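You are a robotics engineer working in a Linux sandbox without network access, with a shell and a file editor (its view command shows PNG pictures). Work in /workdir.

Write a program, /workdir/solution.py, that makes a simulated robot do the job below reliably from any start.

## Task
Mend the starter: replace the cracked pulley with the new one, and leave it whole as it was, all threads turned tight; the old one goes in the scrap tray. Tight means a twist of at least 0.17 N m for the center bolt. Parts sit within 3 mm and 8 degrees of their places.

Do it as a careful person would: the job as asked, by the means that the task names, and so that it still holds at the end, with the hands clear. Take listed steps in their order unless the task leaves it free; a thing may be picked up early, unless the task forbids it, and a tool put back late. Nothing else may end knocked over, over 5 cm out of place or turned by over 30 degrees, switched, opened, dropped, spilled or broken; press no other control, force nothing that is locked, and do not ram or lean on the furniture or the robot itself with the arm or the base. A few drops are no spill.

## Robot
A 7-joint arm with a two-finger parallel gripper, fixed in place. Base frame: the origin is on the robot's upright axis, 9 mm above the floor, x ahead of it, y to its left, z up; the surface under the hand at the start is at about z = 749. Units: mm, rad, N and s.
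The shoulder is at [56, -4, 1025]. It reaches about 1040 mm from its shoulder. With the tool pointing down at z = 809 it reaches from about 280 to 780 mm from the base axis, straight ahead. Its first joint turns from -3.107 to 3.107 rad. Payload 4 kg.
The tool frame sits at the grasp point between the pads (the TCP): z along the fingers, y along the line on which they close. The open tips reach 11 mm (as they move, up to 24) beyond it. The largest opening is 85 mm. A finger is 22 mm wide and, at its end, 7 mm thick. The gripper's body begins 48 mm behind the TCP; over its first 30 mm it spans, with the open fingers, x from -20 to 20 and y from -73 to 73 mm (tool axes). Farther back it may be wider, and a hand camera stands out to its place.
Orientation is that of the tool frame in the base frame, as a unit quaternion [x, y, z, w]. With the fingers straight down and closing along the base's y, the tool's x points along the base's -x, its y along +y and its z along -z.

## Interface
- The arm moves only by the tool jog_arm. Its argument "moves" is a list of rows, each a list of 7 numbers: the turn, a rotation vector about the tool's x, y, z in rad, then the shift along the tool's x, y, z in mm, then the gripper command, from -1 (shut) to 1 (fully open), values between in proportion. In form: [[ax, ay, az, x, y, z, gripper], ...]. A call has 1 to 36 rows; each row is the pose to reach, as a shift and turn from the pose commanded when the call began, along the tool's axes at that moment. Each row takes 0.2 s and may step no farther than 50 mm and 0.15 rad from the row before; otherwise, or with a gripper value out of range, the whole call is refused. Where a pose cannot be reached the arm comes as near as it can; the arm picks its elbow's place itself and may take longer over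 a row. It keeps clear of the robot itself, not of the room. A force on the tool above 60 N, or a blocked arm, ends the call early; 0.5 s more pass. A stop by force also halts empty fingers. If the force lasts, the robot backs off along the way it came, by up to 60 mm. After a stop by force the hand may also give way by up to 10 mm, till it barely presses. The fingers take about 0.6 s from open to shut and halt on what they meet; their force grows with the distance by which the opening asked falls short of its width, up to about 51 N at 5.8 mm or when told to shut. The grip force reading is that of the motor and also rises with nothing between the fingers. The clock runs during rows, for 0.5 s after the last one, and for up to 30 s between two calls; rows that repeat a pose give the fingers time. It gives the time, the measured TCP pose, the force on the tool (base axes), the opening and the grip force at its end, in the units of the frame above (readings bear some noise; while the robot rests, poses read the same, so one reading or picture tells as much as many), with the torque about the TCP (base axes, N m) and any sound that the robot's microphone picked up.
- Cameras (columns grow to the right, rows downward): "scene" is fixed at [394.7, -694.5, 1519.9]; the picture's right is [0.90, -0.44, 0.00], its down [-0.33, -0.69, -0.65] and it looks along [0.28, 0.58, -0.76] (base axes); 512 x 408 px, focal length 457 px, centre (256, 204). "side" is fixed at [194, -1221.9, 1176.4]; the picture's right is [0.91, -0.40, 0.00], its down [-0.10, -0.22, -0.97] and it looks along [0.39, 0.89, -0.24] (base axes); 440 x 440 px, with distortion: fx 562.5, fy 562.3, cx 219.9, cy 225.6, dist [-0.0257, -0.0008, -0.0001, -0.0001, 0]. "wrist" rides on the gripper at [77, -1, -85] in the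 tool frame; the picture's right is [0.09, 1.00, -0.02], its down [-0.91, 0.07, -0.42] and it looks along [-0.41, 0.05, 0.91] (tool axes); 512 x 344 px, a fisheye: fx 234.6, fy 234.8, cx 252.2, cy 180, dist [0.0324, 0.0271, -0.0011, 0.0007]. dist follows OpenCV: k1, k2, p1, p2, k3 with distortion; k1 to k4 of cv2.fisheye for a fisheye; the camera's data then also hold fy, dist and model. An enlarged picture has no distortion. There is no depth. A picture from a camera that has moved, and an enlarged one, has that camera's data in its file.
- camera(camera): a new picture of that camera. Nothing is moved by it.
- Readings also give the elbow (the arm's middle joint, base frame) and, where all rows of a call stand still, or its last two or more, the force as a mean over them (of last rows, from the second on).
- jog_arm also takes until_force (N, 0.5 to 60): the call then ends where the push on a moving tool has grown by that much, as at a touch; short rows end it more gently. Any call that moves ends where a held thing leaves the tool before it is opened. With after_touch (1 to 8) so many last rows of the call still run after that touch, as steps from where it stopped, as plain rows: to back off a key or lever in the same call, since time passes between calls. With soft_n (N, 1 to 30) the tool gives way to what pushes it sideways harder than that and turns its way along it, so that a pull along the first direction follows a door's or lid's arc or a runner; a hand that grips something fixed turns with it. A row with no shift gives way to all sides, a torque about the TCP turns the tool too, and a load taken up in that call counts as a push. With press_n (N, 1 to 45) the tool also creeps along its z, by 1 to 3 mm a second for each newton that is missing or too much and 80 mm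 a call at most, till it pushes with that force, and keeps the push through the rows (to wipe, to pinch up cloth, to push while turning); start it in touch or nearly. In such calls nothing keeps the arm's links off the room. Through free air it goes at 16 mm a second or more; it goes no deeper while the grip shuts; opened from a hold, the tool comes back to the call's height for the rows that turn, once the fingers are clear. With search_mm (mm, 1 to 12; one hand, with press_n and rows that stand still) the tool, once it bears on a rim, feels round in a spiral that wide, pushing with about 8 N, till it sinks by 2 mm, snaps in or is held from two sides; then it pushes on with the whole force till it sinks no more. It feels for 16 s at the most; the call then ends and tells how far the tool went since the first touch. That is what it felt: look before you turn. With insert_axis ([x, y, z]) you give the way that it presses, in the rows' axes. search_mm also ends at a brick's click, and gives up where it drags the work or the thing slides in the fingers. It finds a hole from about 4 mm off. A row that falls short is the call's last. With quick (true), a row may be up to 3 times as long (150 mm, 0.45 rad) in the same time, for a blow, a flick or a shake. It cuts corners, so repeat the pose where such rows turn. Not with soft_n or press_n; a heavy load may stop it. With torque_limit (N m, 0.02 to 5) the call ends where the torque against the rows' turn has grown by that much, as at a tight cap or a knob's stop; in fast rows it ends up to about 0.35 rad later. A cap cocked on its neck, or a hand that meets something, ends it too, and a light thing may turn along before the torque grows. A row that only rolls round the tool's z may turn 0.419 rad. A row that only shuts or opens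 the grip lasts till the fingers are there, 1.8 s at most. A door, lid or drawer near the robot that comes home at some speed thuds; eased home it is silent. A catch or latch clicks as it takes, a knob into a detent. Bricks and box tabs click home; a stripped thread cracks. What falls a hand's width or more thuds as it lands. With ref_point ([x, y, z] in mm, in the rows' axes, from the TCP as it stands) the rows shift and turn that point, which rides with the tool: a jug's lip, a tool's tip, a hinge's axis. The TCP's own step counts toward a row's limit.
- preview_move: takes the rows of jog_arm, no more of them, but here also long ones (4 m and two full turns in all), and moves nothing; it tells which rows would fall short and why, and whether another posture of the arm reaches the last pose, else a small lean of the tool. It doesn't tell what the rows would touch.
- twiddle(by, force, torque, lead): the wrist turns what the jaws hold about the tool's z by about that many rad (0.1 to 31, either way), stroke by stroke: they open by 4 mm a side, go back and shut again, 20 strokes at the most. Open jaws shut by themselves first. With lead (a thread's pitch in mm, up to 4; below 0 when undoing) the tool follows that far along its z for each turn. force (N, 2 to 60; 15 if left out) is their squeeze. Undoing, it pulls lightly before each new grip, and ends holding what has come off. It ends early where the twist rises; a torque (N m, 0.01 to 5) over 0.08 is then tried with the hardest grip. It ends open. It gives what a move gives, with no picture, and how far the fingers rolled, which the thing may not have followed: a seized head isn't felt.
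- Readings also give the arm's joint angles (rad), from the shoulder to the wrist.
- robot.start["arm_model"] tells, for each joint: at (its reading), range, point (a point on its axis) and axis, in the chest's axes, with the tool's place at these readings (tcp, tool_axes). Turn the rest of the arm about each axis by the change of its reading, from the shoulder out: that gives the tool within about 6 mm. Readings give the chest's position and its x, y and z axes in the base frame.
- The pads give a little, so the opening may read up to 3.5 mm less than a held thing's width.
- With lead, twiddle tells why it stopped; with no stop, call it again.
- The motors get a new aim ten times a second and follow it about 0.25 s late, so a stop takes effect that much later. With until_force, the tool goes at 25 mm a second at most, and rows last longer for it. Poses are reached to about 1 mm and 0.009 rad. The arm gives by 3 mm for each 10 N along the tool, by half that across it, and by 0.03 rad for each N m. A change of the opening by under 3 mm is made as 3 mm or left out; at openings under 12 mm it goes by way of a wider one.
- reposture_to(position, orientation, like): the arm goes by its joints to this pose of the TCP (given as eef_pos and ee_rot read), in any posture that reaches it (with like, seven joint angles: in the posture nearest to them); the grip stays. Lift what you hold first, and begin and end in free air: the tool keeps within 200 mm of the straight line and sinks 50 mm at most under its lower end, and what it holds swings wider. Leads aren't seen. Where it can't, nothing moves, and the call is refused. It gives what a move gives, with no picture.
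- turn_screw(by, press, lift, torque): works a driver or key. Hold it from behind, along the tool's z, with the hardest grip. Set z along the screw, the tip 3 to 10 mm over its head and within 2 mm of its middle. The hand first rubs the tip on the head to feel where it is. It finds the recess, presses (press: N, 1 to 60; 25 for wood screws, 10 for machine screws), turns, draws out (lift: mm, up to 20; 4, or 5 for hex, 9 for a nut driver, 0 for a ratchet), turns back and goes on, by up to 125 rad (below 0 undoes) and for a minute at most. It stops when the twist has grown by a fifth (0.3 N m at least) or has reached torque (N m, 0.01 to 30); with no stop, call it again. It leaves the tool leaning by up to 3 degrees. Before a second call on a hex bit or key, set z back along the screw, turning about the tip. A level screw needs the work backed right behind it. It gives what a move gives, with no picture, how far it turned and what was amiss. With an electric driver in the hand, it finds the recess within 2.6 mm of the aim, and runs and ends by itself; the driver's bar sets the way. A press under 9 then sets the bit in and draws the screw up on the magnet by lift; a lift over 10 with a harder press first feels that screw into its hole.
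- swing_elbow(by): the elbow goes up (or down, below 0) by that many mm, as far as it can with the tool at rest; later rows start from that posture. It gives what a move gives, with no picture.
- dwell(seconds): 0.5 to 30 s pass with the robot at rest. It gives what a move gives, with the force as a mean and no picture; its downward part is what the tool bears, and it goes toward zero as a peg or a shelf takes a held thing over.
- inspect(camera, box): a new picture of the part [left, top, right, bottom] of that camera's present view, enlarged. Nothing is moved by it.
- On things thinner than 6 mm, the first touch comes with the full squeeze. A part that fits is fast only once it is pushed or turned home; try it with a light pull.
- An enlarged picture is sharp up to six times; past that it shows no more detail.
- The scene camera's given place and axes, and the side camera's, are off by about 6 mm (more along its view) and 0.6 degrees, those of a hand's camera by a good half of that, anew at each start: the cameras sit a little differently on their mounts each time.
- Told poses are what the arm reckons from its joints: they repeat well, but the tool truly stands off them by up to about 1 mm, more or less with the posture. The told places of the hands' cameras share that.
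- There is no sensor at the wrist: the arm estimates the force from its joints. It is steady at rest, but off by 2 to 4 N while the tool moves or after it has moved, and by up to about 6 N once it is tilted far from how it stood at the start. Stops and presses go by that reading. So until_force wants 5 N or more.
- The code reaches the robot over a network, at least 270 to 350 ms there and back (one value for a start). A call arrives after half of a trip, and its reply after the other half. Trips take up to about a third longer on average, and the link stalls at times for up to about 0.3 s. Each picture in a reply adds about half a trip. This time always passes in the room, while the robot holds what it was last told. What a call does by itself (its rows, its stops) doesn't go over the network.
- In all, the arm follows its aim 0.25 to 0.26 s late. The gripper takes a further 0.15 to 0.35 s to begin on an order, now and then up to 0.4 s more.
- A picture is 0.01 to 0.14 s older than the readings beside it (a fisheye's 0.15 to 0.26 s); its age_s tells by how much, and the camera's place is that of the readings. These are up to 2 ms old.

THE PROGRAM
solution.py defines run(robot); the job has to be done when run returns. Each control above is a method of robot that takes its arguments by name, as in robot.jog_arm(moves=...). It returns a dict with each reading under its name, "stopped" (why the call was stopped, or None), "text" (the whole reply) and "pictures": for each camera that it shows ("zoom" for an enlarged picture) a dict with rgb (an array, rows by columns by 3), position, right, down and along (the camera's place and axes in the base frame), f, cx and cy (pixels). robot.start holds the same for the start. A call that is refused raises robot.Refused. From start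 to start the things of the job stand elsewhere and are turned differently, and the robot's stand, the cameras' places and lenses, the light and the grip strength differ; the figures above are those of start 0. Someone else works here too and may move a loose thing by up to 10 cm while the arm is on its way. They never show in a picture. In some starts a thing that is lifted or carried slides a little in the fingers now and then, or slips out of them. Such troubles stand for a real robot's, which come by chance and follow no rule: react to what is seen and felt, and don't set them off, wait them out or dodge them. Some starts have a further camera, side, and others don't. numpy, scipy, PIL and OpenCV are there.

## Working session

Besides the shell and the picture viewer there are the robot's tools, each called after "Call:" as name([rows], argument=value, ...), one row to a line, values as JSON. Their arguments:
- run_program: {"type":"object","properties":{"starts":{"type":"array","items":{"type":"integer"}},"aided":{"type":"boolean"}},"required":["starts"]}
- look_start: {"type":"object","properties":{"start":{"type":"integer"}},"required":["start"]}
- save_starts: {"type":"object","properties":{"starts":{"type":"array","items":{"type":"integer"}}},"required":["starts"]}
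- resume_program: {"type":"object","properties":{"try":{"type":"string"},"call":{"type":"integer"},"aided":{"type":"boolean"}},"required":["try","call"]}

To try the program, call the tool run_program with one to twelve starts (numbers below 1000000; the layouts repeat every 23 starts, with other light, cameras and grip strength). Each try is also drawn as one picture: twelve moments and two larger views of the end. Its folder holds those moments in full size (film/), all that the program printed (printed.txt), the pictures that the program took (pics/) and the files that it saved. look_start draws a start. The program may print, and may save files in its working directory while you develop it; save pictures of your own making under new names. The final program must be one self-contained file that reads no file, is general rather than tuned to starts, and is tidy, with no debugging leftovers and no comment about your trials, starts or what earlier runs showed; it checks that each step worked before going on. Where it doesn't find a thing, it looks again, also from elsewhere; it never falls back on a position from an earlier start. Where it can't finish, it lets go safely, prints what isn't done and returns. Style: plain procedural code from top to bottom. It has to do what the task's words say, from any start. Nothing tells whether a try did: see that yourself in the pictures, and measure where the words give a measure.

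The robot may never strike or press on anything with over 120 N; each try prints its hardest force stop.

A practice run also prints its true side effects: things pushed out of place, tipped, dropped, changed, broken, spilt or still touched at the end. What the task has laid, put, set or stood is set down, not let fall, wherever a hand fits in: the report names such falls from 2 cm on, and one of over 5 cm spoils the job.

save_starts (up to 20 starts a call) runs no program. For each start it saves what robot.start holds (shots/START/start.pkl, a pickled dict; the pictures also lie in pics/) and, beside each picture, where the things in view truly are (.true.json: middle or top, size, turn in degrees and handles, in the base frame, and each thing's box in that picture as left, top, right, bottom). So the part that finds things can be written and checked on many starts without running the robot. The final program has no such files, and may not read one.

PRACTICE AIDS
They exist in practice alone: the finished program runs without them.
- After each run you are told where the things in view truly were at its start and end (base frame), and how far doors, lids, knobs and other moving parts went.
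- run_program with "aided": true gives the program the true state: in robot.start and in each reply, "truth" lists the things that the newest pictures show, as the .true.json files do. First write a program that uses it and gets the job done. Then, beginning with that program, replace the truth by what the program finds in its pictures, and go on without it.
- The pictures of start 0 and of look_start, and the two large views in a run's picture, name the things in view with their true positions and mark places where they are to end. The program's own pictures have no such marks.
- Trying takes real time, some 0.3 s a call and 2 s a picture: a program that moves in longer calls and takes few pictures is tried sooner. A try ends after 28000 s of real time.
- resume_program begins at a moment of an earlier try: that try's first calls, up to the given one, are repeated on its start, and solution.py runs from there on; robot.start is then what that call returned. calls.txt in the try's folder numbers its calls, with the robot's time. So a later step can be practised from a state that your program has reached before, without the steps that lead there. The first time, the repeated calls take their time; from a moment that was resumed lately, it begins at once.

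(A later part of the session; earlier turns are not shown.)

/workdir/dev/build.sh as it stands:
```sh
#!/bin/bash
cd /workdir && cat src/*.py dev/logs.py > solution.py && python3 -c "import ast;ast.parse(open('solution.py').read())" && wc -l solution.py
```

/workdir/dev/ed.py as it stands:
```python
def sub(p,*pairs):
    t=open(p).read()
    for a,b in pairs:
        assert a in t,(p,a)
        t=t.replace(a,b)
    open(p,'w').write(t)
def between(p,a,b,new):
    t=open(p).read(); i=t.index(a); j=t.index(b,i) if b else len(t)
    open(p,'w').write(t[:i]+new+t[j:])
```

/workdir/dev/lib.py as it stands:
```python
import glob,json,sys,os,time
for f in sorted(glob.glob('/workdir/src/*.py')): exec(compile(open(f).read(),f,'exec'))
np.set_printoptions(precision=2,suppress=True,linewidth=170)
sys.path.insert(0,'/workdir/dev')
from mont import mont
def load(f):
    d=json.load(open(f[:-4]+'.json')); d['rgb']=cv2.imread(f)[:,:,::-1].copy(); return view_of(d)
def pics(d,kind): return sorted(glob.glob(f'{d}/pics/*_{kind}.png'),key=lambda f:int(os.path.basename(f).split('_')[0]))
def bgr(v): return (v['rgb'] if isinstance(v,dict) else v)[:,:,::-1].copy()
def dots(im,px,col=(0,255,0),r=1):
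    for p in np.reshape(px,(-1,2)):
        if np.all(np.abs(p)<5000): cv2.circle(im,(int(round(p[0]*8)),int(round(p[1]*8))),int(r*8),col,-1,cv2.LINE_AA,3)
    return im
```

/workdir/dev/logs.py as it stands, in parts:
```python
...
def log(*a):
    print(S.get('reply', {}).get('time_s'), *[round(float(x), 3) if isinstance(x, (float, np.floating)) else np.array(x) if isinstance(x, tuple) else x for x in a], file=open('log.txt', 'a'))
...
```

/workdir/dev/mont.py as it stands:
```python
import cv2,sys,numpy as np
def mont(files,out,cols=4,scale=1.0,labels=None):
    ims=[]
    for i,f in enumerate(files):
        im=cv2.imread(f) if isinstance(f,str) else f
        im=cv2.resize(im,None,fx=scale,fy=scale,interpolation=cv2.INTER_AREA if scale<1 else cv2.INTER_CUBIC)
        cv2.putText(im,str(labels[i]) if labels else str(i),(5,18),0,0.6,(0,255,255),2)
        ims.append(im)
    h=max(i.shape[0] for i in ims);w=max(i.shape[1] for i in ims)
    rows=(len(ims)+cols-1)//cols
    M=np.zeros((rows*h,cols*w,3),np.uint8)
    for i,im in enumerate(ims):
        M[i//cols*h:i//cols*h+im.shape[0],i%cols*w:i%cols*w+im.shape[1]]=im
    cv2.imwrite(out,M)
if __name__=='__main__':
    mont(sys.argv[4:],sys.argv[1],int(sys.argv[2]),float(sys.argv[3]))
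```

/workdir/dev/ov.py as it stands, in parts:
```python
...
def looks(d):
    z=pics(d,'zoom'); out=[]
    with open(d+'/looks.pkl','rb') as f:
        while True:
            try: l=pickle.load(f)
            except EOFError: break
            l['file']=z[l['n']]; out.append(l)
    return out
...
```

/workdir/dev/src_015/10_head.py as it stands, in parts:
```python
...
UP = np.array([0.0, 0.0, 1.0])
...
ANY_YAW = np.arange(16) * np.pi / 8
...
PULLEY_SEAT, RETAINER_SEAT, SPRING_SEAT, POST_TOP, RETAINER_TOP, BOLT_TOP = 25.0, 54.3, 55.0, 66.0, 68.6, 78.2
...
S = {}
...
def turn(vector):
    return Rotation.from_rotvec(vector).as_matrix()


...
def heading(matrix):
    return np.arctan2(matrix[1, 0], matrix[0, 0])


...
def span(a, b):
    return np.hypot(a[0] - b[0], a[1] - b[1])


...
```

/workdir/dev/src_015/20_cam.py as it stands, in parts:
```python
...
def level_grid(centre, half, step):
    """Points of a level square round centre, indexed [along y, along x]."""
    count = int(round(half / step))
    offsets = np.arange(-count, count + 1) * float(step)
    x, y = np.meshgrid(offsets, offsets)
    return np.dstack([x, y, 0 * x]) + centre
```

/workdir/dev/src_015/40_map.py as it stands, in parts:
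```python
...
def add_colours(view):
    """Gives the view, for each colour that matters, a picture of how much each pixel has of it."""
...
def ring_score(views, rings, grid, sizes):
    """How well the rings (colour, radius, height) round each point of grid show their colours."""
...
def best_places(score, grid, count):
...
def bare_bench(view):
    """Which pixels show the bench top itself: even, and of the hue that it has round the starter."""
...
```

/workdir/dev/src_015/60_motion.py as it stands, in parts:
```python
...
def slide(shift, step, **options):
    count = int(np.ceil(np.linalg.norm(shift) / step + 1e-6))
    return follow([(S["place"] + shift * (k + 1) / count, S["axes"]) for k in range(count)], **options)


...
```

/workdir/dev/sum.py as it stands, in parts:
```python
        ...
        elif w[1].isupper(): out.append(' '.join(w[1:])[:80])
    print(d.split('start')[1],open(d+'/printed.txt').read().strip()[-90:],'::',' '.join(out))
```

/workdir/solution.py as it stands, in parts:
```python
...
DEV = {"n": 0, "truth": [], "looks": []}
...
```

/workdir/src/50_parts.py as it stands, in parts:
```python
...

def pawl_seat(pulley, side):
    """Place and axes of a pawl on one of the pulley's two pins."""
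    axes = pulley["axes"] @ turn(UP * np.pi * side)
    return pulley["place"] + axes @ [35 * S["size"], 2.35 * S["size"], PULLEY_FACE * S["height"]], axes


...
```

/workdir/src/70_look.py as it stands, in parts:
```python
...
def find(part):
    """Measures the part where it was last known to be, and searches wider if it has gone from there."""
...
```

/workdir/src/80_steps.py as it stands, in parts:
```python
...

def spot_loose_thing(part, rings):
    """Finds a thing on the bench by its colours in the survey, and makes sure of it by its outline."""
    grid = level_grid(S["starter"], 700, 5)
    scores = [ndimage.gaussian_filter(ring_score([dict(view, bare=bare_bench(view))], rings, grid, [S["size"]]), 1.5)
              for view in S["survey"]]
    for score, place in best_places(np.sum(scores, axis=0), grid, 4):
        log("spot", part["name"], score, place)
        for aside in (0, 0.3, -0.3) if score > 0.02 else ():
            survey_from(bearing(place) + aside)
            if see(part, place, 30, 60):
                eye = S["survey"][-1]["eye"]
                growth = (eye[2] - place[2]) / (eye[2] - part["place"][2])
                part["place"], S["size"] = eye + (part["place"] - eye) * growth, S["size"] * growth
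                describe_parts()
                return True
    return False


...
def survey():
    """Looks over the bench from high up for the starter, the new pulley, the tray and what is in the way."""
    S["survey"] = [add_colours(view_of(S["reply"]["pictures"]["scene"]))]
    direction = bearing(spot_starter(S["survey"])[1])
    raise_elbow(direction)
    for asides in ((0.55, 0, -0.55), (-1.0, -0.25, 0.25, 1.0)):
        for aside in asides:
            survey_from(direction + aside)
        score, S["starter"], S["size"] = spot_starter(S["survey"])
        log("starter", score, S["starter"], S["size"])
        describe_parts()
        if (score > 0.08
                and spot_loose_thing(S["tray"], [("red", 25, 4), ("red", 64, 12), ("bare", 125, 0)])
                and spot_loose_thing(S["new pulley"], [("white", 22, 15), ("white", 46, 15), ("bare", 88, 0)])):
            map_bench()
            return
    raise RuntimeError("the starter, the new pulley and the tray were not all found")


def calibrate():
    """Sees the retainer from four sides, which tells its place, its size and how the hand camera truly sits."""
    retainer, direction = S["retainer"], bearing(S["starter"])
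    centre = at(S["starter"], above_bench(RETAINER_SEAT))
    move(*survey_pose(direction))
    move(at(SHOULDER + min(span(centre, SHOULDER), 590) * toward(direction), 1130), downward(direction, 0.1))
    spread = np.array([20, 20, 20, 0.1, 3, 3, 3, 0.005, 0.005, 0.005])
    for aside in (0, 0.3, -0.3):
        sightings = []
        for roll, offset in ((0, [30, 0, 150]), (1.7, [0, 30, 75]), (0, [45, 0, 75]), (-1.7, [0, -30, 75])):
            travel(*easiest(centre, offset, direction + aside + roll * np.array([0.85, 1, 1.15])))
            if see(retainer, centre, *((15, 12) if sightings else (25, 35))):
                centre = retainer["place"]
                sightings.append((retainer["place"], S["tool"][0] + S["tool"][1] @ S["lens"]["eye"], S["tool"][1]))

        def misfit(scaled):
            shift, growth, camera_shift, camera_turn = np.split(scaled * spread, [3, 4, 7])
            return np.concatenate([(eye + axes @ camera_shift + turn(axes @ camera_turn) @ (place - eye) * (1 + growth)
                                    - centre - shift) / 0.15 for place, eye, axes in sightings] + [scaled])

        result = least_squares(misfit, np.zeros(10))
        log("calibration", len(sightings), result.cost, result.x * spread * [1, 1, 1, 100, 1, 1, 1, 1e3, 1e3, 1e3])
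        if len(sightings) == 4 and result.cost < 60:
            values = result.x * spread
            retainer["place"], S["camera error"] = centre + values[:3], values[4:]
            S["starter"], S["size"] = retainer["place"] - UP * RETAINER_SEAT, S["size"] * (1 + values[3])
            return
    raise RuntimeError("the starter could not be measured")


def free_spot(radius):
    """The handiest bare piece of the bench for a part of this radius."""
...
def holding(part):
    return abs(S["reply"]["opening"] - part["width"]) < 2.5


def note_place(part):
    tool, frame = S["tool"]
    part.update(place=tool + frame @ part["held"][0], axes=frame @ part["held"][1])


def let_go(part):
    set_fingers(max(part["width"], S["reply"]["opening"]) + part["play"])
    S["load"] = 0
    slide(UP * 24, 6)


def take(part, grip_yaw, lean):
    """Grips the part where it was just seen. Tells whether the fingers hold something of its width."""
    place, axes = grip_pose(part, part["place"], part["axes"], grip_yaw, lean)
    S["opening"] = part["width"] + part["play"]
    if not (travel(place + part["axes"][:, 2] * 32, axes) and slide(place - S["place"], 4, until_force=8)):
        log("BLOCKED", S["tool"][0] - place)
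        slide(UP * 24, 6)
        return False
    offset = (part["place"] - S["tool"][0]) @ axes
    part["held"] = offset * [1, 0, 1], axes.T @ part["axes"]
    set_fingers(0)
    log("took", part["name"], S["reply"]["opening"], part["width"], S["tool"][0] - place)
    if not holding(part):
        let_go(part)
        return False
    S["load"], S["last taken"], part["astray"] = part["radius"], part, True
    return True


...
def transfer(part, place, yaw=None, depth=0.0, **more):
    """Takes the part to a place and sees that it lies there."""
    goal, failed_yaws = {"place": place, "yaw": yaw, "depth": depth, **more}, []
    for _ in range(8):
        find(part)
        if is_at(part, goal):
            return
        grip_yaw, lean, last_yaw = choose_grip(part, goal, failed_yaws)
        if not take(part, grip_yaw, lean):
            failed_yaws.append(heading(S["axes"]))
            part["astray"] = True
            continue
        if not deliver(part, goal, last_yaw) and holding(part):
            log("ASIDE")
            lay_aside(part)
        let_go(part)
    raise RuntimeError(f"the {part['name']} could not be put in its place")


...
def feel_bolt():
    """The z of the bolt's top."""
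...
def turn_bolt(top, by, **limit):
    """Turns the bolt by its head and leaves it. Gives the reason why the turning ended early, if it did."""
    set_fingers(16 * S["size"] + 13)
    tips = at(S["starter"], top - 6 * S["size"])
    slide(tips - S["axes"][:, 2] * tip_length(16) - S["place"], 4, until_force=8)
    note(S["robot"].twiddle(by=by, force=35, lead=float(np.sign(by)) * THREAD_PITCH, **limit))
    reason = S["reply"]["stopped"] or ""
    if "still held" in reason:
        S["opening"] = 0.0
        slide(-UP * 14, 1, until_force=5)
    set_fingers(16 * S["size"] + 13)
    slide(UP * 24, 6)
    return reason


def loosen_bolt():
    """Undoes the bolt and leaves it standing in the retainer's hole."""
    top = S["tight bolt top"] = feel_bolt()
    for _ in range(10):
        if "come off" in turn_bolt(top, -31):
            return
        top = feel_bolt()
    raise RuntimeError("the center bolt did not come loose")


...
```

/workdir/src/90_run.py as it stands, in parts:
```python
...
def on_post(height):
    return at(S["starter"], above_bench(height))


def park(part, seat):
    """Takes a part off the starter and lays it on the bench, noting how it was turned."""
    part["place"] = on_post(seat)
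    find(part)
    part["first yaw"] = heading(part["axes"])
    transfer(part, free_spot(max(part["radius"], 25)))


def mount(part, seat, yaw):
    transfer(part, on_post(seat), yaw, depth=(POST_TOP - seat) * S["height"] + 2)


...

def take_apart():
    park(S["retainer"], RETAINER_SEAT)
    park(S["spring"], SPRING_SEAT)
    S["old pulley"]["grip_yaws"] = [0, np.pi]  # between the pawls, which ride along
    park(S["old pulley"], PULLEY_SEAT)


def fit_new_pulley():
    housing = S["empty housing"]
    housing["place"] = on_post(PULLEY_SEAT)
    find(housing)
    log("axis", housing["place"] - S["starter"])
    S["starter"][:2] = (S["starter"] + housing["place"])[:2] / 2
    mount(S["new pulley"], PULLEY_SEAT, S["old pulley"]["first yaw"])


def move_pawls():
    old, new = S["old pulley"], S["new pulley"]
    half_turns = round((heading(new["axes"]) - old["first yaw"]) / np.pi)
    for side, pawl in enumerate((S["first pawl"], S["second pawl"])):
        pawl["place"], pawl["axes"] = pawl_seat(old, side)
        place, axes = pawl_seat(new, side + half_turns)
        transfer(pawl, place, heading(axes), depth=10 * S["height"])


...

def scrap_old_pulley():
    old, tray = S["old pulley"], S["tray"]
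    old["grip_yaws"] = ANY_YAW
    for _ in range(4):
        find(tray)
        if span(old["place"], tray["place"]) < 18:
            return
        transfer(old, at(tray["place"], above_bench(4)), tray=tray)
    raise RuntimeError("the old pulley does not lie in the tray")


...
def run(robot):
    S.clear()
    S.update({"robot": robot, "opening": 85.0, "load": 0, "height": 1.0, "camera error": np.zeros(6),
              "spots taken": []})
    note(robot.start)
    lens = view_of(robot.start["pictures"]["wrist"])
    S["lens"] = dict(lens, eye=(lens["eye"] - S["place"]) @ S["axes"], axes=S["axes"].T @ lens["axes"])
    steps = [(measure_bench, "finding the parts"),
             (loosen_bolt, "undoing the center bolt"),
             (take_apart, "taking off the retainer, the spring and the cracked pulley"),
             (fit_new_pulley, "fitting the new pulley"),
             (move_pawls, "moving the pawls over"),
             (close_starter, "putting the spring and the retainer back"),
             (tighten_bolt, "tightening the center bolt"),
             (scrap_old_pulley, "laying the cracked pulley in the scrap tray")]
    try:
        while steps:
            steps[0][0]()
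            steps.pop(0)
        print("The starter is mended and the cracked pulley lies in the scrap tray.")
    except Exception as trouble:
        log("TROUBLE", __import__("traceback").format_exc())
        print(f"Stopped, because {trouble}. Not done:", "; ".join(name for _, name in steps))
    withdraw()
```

```bash
cd /workdir; python3 dev/sum.py 016 | cut -c1-420 | sed 's/The starter is mended and the cracked pulley lies in the scrap tray./OK/'; echo; grep -A30 'at? first pawl' runs/016_start103/log.txt | tail -22 | cut -c1-170 | grep -v File; echo; head -24 runs/016_start106/log.txt | cut -c1-150; echo; sed -n 12,40p runs/016_start111/log.txt | cut -c1-230
```

```text
100 OK :: cal4/3 h0.882 s0.92 b69.8 b72.3 b74.5 b76.6 off |ret |spr |old |new L35 p0:20 p2:-1 |fir L8 p0:-0 |sec |spr L2 p0:2 p2:2 p3.5:-0 |ret b77.9 b75.6 b72.9 b70.2 TIGHT b69.8 |old
101 OK :: cal4/5 h1.054 s1.018 b83.0 b86.2 b88.7 off |ret |spr |old #19new=0.0 #20new=0.0 SEARCH new pulley |new |fir |sec L3 p0:-0 |spr |ret b90.7 b87.4 b84.7 TIGHT b82.9 |old
102 OK :: cal4/3 h0.973 s0.998 b76.4 b78.7 b81.1 b83.6 off |ret |spr |old |new |fir |sec |spr |ret b84.1 b81.1 b78.1 TIGHT b76.3 |old
103 the retainer back; tightening the center bolt; laying the cracked pulley in the scrap tray :: cal4/1 h1.034 s1.086 b81.3 b84.6 b87.1 off |ret |spr |old <423.9'stopped in row 11: the held thing left the tool; the commanded pose is now the measured one'] [637.8, 22.6, 9> SEARCH old pulley #16old=0.28 |old |new #26fir=0.0 #27fir=0.0 SEARCH first pawl #30fir=0.51 |fir L9 p0:4 p2:-0 #36sec=0.0 #37sec=0.0 SEARCH second
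104 OK :: cal4/1 h0.941 s0.965 b74.2 b76.7 b78.9 off |ret |spr |old L19 p0:19 #20new=0.0 #21new=0.0 SEARCH new pulley #22new=0.0 |new |fir |sec |spr |ret b80.3 b77.6 b75.2 TIGHT b74.1 |old
105 OK :: cal4/3 h1.012 s1.046 b79.7 b82.7 b85.4 b88.0 off |ret |spr |old |new |fir |sec |spr |ret b88.2 b85.5 b83.0 b80.2 TIGHT b79.6 |old
106 the retainer back; tightening the center bolt; laying the cracked pulley in the scrap tray :: #1new=0.0 #2new=0.0 #3new=0.0 #4new=0.0 #5new=0.0 #6new=0.0 #7new=0.0 #8new=0.0 #9new=0.0 #10new=0.0 #11new=0.0 #12new=0.0 #14new=0.0 #15new=0.0 #16new=0.0 #17new=0.0 #18new=0.0 #19new=0.0 #20new=0.0 #21new=0.0 #22new=0.0 #23new=0.04 #24new=0.0 #25new=0.06 TROUBLE Traceback (most recent call last):
107 OK :: cal4/5 h1.037 s1.07 b81.5 b84.7 b87.5 off |ret |spr L2 p0:2 |old |new |fir L9 p0:1 |sec |spr |ret b89.6 b86.4 b83.6 TIGHT b81.5 |old
108 OK :: cal4/7 h0.897 s0.939 b71.6 b73.9 b76.3 off |ret |spr |old |new |fir |sec L8 p0:5 p2:1 |spr |ret b77.2 b74.6 b71.8 TIGHT b71.6 |old L2 p0:2
109 OK :: cal4/2 h1.009 s1.031 b79.5 b82.4 b84.9 off |ret |spr L1 p0:1 |old |new |fir L9 p0:-0 |sec |spr |ret b86.5 b83.5 b81.0 TIGHT b79.5 |old
110 OK :: cal4/7 h0.968 s0.993 b76.5 b79.2 b81.7 off |ret |spr |old |new |fir |sec |spr |ret b83.5 b80.6 b77.7 TIGHT b76.1 |old
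111 the retainer back; tightening the center bolt; laying the cracked pulley in the scrap tray :: cal4/1 h0.975 s0.998 b77.0 b79.4 b81.7 off |ret ASIDE SEARCH retainer |ret ASIDE SEARCH retainer |ret ASIDE SEARCH retainer |ret ASIDE SEARCH retainer |ret ASIDE SEARCH retainer |ret ASIDE SEARCH retainer |ret ASIDE SEARCH retainer |ret ASIDE TROUBLE Traceback (most recent call last): RETAINER_SEAT)

707.8 #42 see second pawl [606.68 362.72 823.85] -97.8 3.0 sup 0.41 err [-8.32  1.72 18.85] -92.8 tilt 90
711.7 #43 see second pawl [432.   295.14 820.05] 0.0 0.0 sup 0.0 err [-183.    -65.86   15.05] 5.0 tilt 90
716.2 #44 see second pawl [440.6  466.52 820.05] 0.0 0.0 sup 0.0 err [-174.4   105.52   15.05] 5.0 tilt 90
724.6 #45 see second pawl [612.47 355.73 827.44] 78.1 3.1 sup 0.58 err [-2.53 -5.27 22.44] 83.1 tilt 90
728.3 #46 see second pawl [614.83 362.01 812.49] -101.7 2.3 sup 0.66 err [-0.17  1.01  7.49] -96.7 tilt 90
732.1 #47 stereo second pawl [615.03 362.53 817.61] -101.7 2.5 sup 0.53 err [ 0.03  1.53 12.61] -96.7 tilt 90
737.7 #48 see second pawl [ 669.08 -129.57  816.98] -79.1 2.4 sup 0.9 err [ -2.92  -3.57 -17.02] -0.1 tilt 0
742.0 #49 see second pawl [ 669.08 -129.57  816.98] 0.0 0.0 sup 0.0 err [ -2.92  -3.57 -17.02] 79.0 tilt 0
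742.0 TROUBLE Traceback (most recent call last):
    steps[0][0]()
    ~~~~~~~~~~~^^
    transfer(pawl, place, heading(axes), depth=10 * S["height"])
    ~~~~~~~~^^^^^^^^^^^^^^^^^^^^^^^^^^^^^^^^^^^^^^^^^^^^^^^^^^^^
    find(part)
    ~~~~^^^^^^
    raise RuntimeError(f"the {part['name']} is nowhere to be seen")
RuntimeError: the second pawl is nowhere to be seen


19.3 starter 0.481 [ 546. -404.  745.] 0.96
19.3 spot tray 1.409 [716. -99. 745.]
29.6 #0 see tray [704.58 -96.42 764.16] 17.7 0.0 sup 1.0
29.6 spot new pulley 1.105 [831.  81. 745.]
33.2 #1 see new pulley [831.  81. 745.] 0.0 0.0 sup 0.0 err [527. 558.   7.] 85.0 tilt 0
36.8 #2 see new pulley [831.  81. 745.] 0.0 0.0 sup 0.0 err [527. 558.   7.] 85.0 tilt 0
42.1 #3 see new pulley [831.  81. 745.] 0.0 0.0 sup 0.0 err [527. 558.   7.] 85.0 tilt 0
42.1 spot new pulley 1.003 [886.   1. 745.]
45.2 #4 see new pulley [886.   1. 745.] 0.0 0.0 sup 0.0 err [582. 478.   7.] 85.0 tilt 0
48.8 #5 see new pulley [886.   1. 745.] 0.0 0.0 sup 0.0 err [582. 478.   7.] 85.0 tilt 0
54.2 #6 see new pulley [886.   1. 745.] 0.0 0.0 sup 0.0 err [582. 478.   7.] 85.0 tilt 0
54.2 spot new pulley 0.961 [396. -89. 745.]
56.9 #7 see new pulley [396. -89. 745.] 0.0 0.0 sup 0.0 err [ 92. 388.   7.] 85.0 tilt 0
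60.5 #8 see new pulley [396. -89. 745.] 0.0 0.0 sup 0.0 err [ 92. 388.   7.] 85.0 tilt 0
65.8 #9 see new pulley [396. -89. 745.] 0.0 0.0 sup 0.0 err [ 92. 388.   7.] 85.0 tilt 0
65.8 spot new pulley 0.852 [ 396. -179.  745.]
68.5 #10 see new pulley [ 396. -179.  745.] 0.0 0.0 sup 0.0 err [ 92. 298.   7.] 85.0 tilt 0
72.1 #11 see new pulley [ 396. -179.  745.] 0.0 0.0 sup 0.0 err [ 92. 298.   7.] 85.0 tilt 0
77.4 #12 see new pulley [ 396. -179.  745.] 0.0 0.0 sup 0.0 err [ 92. 298.   7.] 85.0 tilt 0
96.1 starter 0.589 [ 546. -404.  745.] 0.96
96.1 spot tray 7.975 [711. -99. 745.]
110.4 #13 see tray [704.49 -96.37 764.39] 17.7 0.0 sup 1.0
110.4 spot new pulley 4.726 [826.  76. 745.]
115.1 #14 see new pulley [826.  76. 745.] 0.0 0.0 sup 0.0 err [522. 553.   7.] 85.0 tilt 0

110.2 bolt top 76.991
175.6   note ['fingers rolled: -13.614', 'strokes: 5'] [664.4, -223.5, 846.3] 21.1
188.4 bolt top 79.388
262.2   note ['fingers rolled: -12.915', 'strokes: 5'] [664.2, -223.3, 849.3] 21.1
277.8 bolt top 81.682
349.1   note ['fingers rolled: -12.915', 'strokes: 5', 'stopped: it has come off its thread and is still held'] [664.6, -224.1, 857.5] 15.2
363.8 #6 see retainer [ 664.67 -224.28  801.55] 0.0 0.0 sup 1.0 err [-0.33 -1.28 -0.45]  tilt 0
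365.9 #7 see retainer [ 664.55 -224.29  801.88] 0.0 0.0 sup 1.0 err [-0.45 -1.29 -0.12]  tilt 0
365.9 at? retainer [140.29 204.23  52.88] 0
365.9 grip [ 0.35  4.71  0.   -0.35]
383.7 took retainer 35.5 35.529 [-0.15  0.19  0.03]
385.7 ASIDE
393.3 SEARCH retainer
397.6 #8 see retainer [ 664.86 -223.27  802.08] 0.0 0.4 sup 1.0 err [-0.14  0.73  0.08]  tilt 0
399.8 #9 see retainer [ 665.05 -223.54  802.08] 0.0 0.3 sup 1.0 err [0.05 0.46 0.08]  tilt 0
402.2 #10 stereo retainer [ 665.08 -223.62  802.  ] -0.0 0.3 sup 0.96 err [ 0.08  0.38 -0.  ]  tilt 0
402.2 at? retainer [140.82 204.9   52.99] 0
402.2 grip [ 0.25  4.71  0.   -0.35]
412.7 took retainer 35.5 35.529 [ 0.02 -0.08  0.31]
414.9 ASIDE
422.1 SEARCH retainer
426.3 #11 see retainer [ 665.05 -223.41  802.04] 0.2 0.4 sup 1.0 err [ 0.05 -0.41  0.04]  tilt 0
428.6 #12 see retainer [ 665.05 -223.44  802.2 ] 0.2 0.3 sup 1.0 err [ 0.05 -0.44  0.2 ]  tilt 0
430.9 #13 stereo retainer [ 665.09 -223.58  801.85] 0.1 0.2 sup 1.0 err [ 0.09 -0.58 -0.15]  tilt 0
430.9 at? retainer [140.83 204.94  52.84] 0
430.9 grip [ 0.25  4.71  0.   -0.35]
442.7 took retainer 35.5 35.529 [-0.19 -0.42  0.46]
444.8 ASIDE
452.2 SEARCH retainer
```

```bash
cd /workdir/dev; grep -n '#1[3-9]\|#2[0-9]\|note' ../runs/016_start103/log.txt | cut -c1-170 | sed -n 3,24p; python3 - <<'EOF'
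from lib import *
z=pics('/workdir/runs/016_start103','zoom')
w=pics('/workdir/runs/016_start106','wrist')
mont([z[i] for i in (15,16,17,18,21,46)]+['/workdir/runs/016_start106/pics/000_scene.png']+w[1:4],'a.png',5,.7)
EOF
```

```text
17:308.1   note ['fingers rolled: -3.491', 'strokes: 2', 'stopped: it has come off its thread and is still held'] [661.8, -87.4, 900.2] 16.8
36:400.6 #13 see spring [ 526.34 -162.83  791.09] -19.2 0.0 sup 0.81 err [0.34 0.17 0.09]  tilt 0
38:405.0 #14 see old pulley [661.55 -87.73 816.73] -79.1 0.0 sup 0.86 err [-0.45  0.27 -0.27] -0.1 tilt 0
39:405.0 #15 see old pulley [661.46 -87.68 816.64] -79.2 0.0 sup 0.88 err [-0.54  0.32 -0.36] -0.2 tilt 0
43:423.9   note ['stopped in row 11: the held thing left the tool; the commanded pose is now the measured one'] [637.8, 22.6, 903.3] 0.0
45:431.1 #16 see old pulley [602.76  65.7  786.4 ] -120.8 4.1 sup 0.28 err [ 22.76 -16.3   -4.6 ] -55.8 tilt 0
46:435.3 #17 see old pulley [579.4   81.44 791.08] -65.0 0.5 sup 0.99 err [-0.6  -0.56  0.08] -0.0 tilt 0
47:446.1 #18 see old pulley [580.04  81.86 790.91] -64.9 0.1 sup 0.98 err [ 0.04 -0.14 -0.09] 0.1 tilt 0
48:448.6 #19 stereo old pulley [580.08  81.91 790.69] -64.9 0.1 sup 0.97 err [ 0.08 -0.09 -0.31] 0.1 tilt 0
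52:477.2 #20 held old pulley [565.81 356.39 832.87] -32.3 0.0 sup 0.88 err [-0.19 -0.61 -0.13] 0.7 tilt 0
55:500.3 #21 see old pulley [567.34 357.77 790.67] -32.3 0.0 sup 0.97 err [-0.66 -0.23 -0.33] 0.7 tilt 0
57:510.7 #22 see empty housing [661.79 -87.96 816.86] 0.0 0.0 sup 1.0
59:519.0 #23 see new pulley [656.32 207.16 791.06] -90.3 0.0 sup 1.0 err [0.32 0.16 0.06] 0.7 tilt 0
63:539.6 #24 held new pulley [661.97 -87.35 866.59] -79.0 0.3 sup 0.94 err [-0.03  0.65 -0.41] 0.0 tilt 0
66:559.3 #25 see new pulley [662.1  -88.47 816.89] -79.2 0.0 sup 0.88 err [ 0.1  -0.47 -0.11] 0.8 tilt 0
68:566.2 #26 see first pawl [600.83 339.59 806.8 ] 0.0 0.0 sup 0.0 err [-14.17 -21.41   1.8 ] 4.0 tilt 90
69:569.4 #27 see first pawl [600.83 339.59 806.8 ] 0.0 0.0 sup 0.0 err [-14.17 -21.41   1.8 ] 4.0 tilt 90
71:572.6 #28 see first pawl [616.56 360.16 818.88] -101.6 9.3 sup 0.61 err [ 1.56 -0.84 13.88] -97.6 tilt 90
72:579.3 #29 see first pawl [616.6  361.6  813.42] -101.2 1.4 sup 0.62 err [1.6  0.6  8.42] -97.2 tilt 90
84:652.4   note ['the tool went since the first touch: [0.5, 0.3, -4.2]'] [677.7, -124.2, 862.7] 9.2
```

View /workdir/dev/a.png

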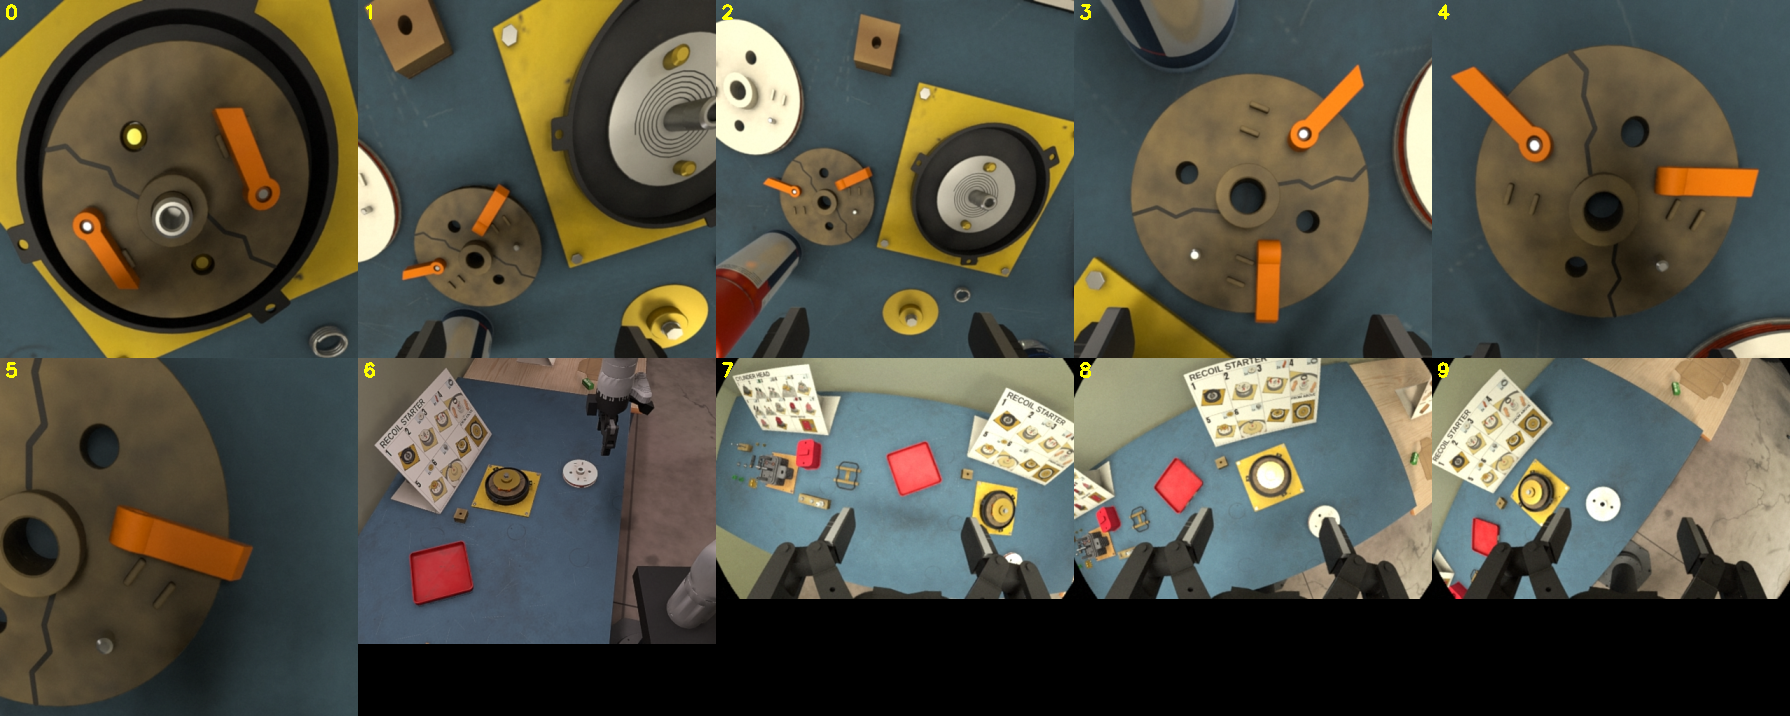

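```bash
cd /workdir/dev; cat > t13.py <<'EOF'
from lib import *
import re
def survey_of(d,n=3):
    vs=[add_colours(load(d+'/pics/000_scene.png'))]+[dict(add_colours(load(f)),hand=None) for f in pics(d,'wrist')[1:1+n]]
    l=[l for l in open(d+'/log.txt') if ' starter ' in l][0]
    x=[float(a) for a in re.findall(r'-?\d+\.\d*',l)]
    S['starter'],S['size'],S['height'],S['survey']=np.array(x[2:5]),x[5],1,vs
    return vs
if __name__=='__main__':
    vs=survey_of('/workdir/runs/016_start106')
    g=lambda m:cv2.cvtColor((m*255).astype(np.uint8),cv2.COLOR_GRAY2BGR)
    mont([g(v['white']) for v in vs]+[g(bare_bench(v)) for v in vs],'a.png',4,.5)
    grid=level_grid(S['starter'],700,5)
    for v in vs:
        sc=ndimage.gaussian_filter(ring_score([dict(v,bare=bare_bench(v))],[("white", 22, 15), ("white", 46, 15), ("bare", 88, 0)],grid,[S['size']]),1.5)
        print([(round(a,2),b[:2]) for a,b in best_places(sc,grid,3)], sc[np.linalg.norm(grid[...,:2]-[304,-477],axis=2)<20].max())
EOF
python3 t13.py
```

```text
[(np.float64(0.21), array([ 311., -479.])), (np.float64(0.08), array([ 781., -364.])), (np.float64(0.03), array([ 691., -559.]))] 0.2142510143807457
[(np.float64(0.4), array([406., -79.])), (np.float64(0.38), array([406.,  11.])), (np.float64(0.37), array([ 396., -169.]))] 0.02563218192685874
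[(np.float64(0.31), array([ 371., -104.])), (np.float64(0.26), array([826.,  81.])), (np.float64(0.24), array([ 416., -184.]))] 0.15046905431358076
[(np.float64(0.42), array([ 301., -474.])), (np.float64(0.27), array([831.,  96.])), (np.float64(0.27), array([891.,   6.]))] 0.42256474620429557
```

View /workdir/dev/a.png

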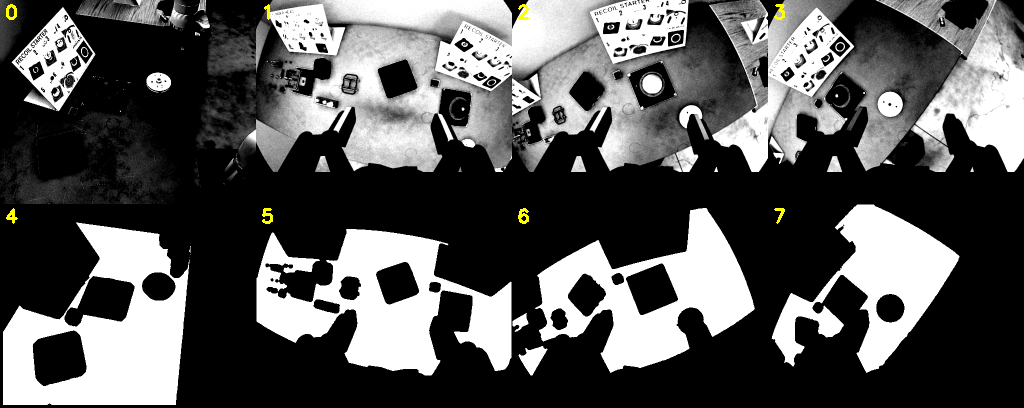

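```bash
cd /workdir; cat > /tmp/e4.py <<'EOF'
import sys; sys.path.insert(0,'/workdir/dev')
from ed import *
sub('src/80_steps.py',
 ('''def spot_loose_thing(part, rings):
    """Finds a thing on the bench by its colours in the survey, and makes sure of it by its outline."""
    grid = level_grid(S["starter"], 700, 5)
    scores = [ndimage.gaussian_filter(ring_score([dict(view, bare=bare_bench(view))], rings, grid, [S["size"]]), 1.5)
              for view in S["survey"]]
    for score, place in best_places(np.sum(scores, axis=0), grid, 4):
''','''def likely_places(colour, radius, height, clearance):
    """Where the survey shows a patch of this colour and radius with bare bench round it."""
    grid, score = level_grid(S["starter"], 700, 5), 0
    rings = [(colour, 0.45 * radius, height), (colour, radius, height), ("covered", radius, height),
             ("bare", clearance, 0)]
    for view in S["survey"]:
        bare = bare_bench(view)
        score = score + ring_score([dict(view, bare=bare, covered=1 - bare)], rings, grid, [S["size"]])
    return best_places(ndimage.gaussian_filter(score, 1.5), grid, 4)


def spot_loose_thing(part, *patch):
    """Finds a thing on the bench by its colour, and makes sure of it by its outline."""
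    for score, place in likely_places(part["colour"], *patch):
'''),
 ('''        if (score > 0.08
                and spot_loose_thing(S["tray"], [("red", 25, 4), ("red", 64, 12), ("bare", 125, 0)])
                and spot_loose_thing(S["new pulley"], [("white", 22, 15), ("white", 46, 15), ("bare", 88, 0)])):
''','''        if score > 0.08 and spot_loose_thing(S["tray"], 64, 8, 125) and spot_loose_thing(S["new pulley"], 46, 15, 88):
'''),
 ('''def take(part, grip_yaw, lean):
    """Grips the part where it was just seen. Tells whether the fingers hold something of its width."""''',
  '''def take(part, grip_yaw, lean, pull):
    """Grips the part where it was just seen. Tells whether it has the right width and comes with a light pull."""'''),
 ('''    if not holding(part):
        let_go(part)
        return False
    S["load"], S["last taken"], part["astray"] = part["radius"], part, True
    return True
''','''    if holding(part) and slide(UP * 8, 2, until_force=pull):
        S["load"], S["last taken"] = part["radius"], part
        return True
    log("STUCK")
    if holding(part):
        slide(place - S["place"], 2)
    let_go(part)
    return False
'''),
 ('''        if not take(part, grip_yaw, lean):
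            failed_yaws.append(heading(S["axes"]))
            part["astray"] = True
            continue
''','''        part["astray"] = True
        if not take(part, grip_yaw, lean, pull=12 + 3 * len(failed_yaws)):
            failed_yaws.append(heading(S["axes"]))
            if part is S["retainer"] and span(part["place"], S["starter"]) < 3:
                loosen_bolt()  # its thread may have caught again
            continue
'''),
 ('''        slide(-UP * 14, 1, until_force=5)
''','''        slide(-UP * 3, 1, until_force=5)
'''),
 ('''    top = S["tight bolt top"] = feel_bolt()
    for _ in range(10):
        if "come off" in turn_bolt(top, -31):
            return
        top = feel_bolt()
''','''    for _ in range(10):
        top = feel_bolt()
        S.setdefault("tight bolt top", top)
        if "come off" in turn_bolt(top, -31):
            return
'''))
between('src/90_run.py','def park(','def mount(','''def park(part, place):
    """Takes a part off the starter and lays it on the bench, noting how it was turned."""
    part["place"] = place
    find(part)
    part["first yaw"] = heading(part["axes"])
    transfer(part, free_spot(max(part["radius"], 25)))


''')
between('src/90_run.py','def take_apart(','def fit_new_pulley(','''def take_apart():
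    park(S["retainer"], on_post(RETAINER_SEAT))
    park(S["spring"], on_post(SPRING_SEAT))
    old = S["old pulley"]
    old["place"] = on_post(PULLEY_SEAT)
    find(old)
    for side, pawl in enumerate((S["first pawl"], S["second pawl"])):
        place, pawl["axes"] = pawl_seat(old, heading(old["axes"]) + side * np.pi)
        park(pawl, place)
    park(old, old["place"])


''')
between('src/90_run.py','def move_pawls(','def scrap_old_pulley(','''def put_together():
    for pawl in (S["first pawl"], S["second pawl"]):
        place, axes = pawl_seat(S["new pulley"], pawl["first yaw"])
        transfer(pawl, place, heading(axes), depth=10 * S["height"])
    mount(S["spring"], SPRING_SEAT, S["spring"]["first yaw"])
    mount(S["retainer"], RETAINER_SEAT, S["retainer"]["first yaw"])


''')
sub('src/90_run.py',('''    old["grip_yaws"] = ANY_YAW
''',''),
 ('''"taking off the retainer, the spring and the cracked pulley"''','''"taking off the retainer, the spring, the pawls and the cracked pulley"'''),
 ('''             (move_pawls, "moving the pawls over"),
             (close_starter, "putting the spring and the retainer back"),
''','''             (put_together, "putting the pawls, the spring and the retainer back"),
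'''))
sub('src/50_parts.py',('''def pawl_seat(pulley, side):
    """Place and axes of a pawl on one of the pulley's two pins."""
    axes = pulley["axes"] @ turn(UP * np.pi * side)
''','''def pawl_seat(pulley, yaw):
    """Place and axes of a pawl on that of the pulley's two pins where it has about this yaw."""
    axes = pulley["axes"] @ turn(UP * np.pi * round((yaw - heading(pulley["axes"])) / np.pi))
'''))
EOF
python3 /tmp/e4.py; dev/build.sh; cd dev; cat > t14.py <<'EOF'
from t13 import *
from ov import looks
for d in sorted(glob.glob('/workdir/runs/01[3-9]_*')):
    survey_of(d); L=looks(d); out=[]
    for name,tn,a in (('white','new pulley',(46,15,88)),('red','scrap tray',(64,8,125))):
        t=[t.get('centre') or t.get('top') for l in L[:4] for t in l['truth'] if t['name']==tn]
        t=[x for x in t if x]
        P=likely_places(name,*a); out.append(f'{P[0][0]:.2f}/{P[1][0]:.2f} e{span(P[0][1],t[0]) if t else -1:.0f}')
    print(d[-8:],*out,end=' | ')
EOF
python3 t14.py
```

```text
1182 solution.py
3_start0 0.86/0.17 e7 0.93/0.08 e4 | 4_start1 0.66/0.04 e4 1.04/0.06 e11 | _start10 0.76/0.26 e14 0.55/0.08 e11 | _start11 0.83/0.16 e5 1.25/0.10 e5 | _start13 0.66/0.06 e8 1.21/0.11 e6 | _start19 0.75/0.20 e4 0.72/0.06 e6 | _start20 0.96/0.07 e5 1.01/0.14 e5 | _start34 0.69/0.19 e9 1.27/0.12 e11 | _start35 0.57/0.24 e10 0.91/0.26 e14 | _start45 0.49/0.29 e3 1.12/0.07 e4 | 4_start6 0.69/0.19 e2 1.04/0.17 e12 | 4_start8 0.95/0.21 e2 1.04/0.08 e7 | 4_start9 0.70/0.14 e5 0.88/0.09 e9 | _start10 0.80/0.47 e11 0.55/0.08 e11 | _start11 0.82/0.17 e5 1.25/0.10 e5 | _start17 0.91/0.08 e0 0.75/0.16 e11 | 5_start2 1.05/0.17 e7 1.11/0.14 e12 | _start20 0.95/0.07 e5 1.01/0.14 e5 | _start22 0.44/0.13 e10 1.07/0.06 e10 | 5_start3 0.92/0.22 e1 0.69/0.08 e6 | _start34 0.69/0.22 e9 1.27/0.12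 e11 | _start35 0.58/0.24 e10 0.92/0.26 e14 | _start45 0.50/0.29 e3 1.12/0.06 e4 | 5_start5 1.07/0.18 e6 0.63/0.16 e7 | 5_start7 0.90/0.15 e8 1.05/0.08 e9 | start100 1.01/0.22 e2 0.97/0.10 e9 | start101 0.79/0.17 e5 1.09/0.11 e8 | start102 0.68/0.20 e4 0.69/0.08 e4 | start103 1.10/0.24 e3 1.16/0.15 e6 | start104 0.73/0.16 e3 0.92/0.33 e9 | start105 0.89/0.06 e1 0.92/0.11 e3 | start106 0.57/0.31 e8 1.09/0.12 e3 | start107 0.59/0.21 e8 0.84/0.07 e11 | start108 0.72/0.19 e7 0.73/0.47 e10 | start109 1.00/0.11 e6 0.82/0.15 e6 | start110 1.12/0.43 e3 0.73/0.07 e8 | start111 0.79/0.16 e7 0.66/0.11 e9 | 
```

```bash
cd /workdir; cat > /tmp/e5.py <<'EOF'
import sys; sys.path.insert(0,'/workdir/dev')
from ed import *
sub('src/80_steps.py',
 ('''    for score, place in likely_places(part["colour"], *patch):
        log("spot", part["name"], score, place)
        for aside in (0, 0.3, -0.3) if score > 0.02 else ():
''','''    for aside in (0, 0.3, -0.3):
        for place in likely_places(part["colour"], *patch):
'''),
 ('''    return best_places(ndimage.gaussian_filter(score, 1.5), grid, 4)
''','''    return [place for merit, place in best_places(ndimage.gaussian_filter(score, 1.5), grid, 5) if merit > 0.02]
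'''))
EOF
python3 /tmp/e5.py
cat > dev/inject.py <<'EOF'


# practice only: lets a part go during a carry, to exercise the recovery
import sys as _sys
_follow, _carry = follow, carry
def carry(part, place, yaw):
    rng = DEV.setdefault("rng", np.random.default_rng(int(abs(S["survey"][0]["eye"]).sum() * 10) + SEED))
    key = (part["name"], [f.f_code.co_name for f in (_sys._getframe(3), _sys._getframe(4))][:] .count("take_apart"))
    if key not in DEV and part["name"] in DROPS:
        DEV[key] = True
        if rng.random() < DROPS[part["name"]]: DEV["drop"] = rng.random()
    try: return _carry(part, place, yaw)
    finally: DEV.pop("drop", None)
def follow(poses, **options):
    if "drop" in DEV and not options:
        k = int(DEV.pop("drop") * (len(poses) - 1))
        if k: _follow(poses[:k])
        S["opening"] = S["last taken"]["width"] + 8
        _follow(poses[k:k + 3])
        S["opening"] = 0.0
        _follow([(S["place"], S["axes"])])
        note_place(S["last taken"])
        log("DROP", round(span(S["place"], S["starter"])), round(S["last taken"]["place"][2] - S["starter"][2]))
        return False
    return _follow(poses, **options)
EOF
dev/build.sh; cat dev/inject.py >> solution.py; echo 'SEED = 0; DROPS = {"retainer": 0.6, "old pulley": 0.6, "new pulley": 0.8}' >> solution.py
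sed -i 's/read().strip()\[-90:\]/read().strip().split(". Not done")[0].replace("The starter is mended and the cracked pulley lies in the scrap tray.","OK")[-90:]/' dev/sum.py
```

```text
1181 solution.py
```

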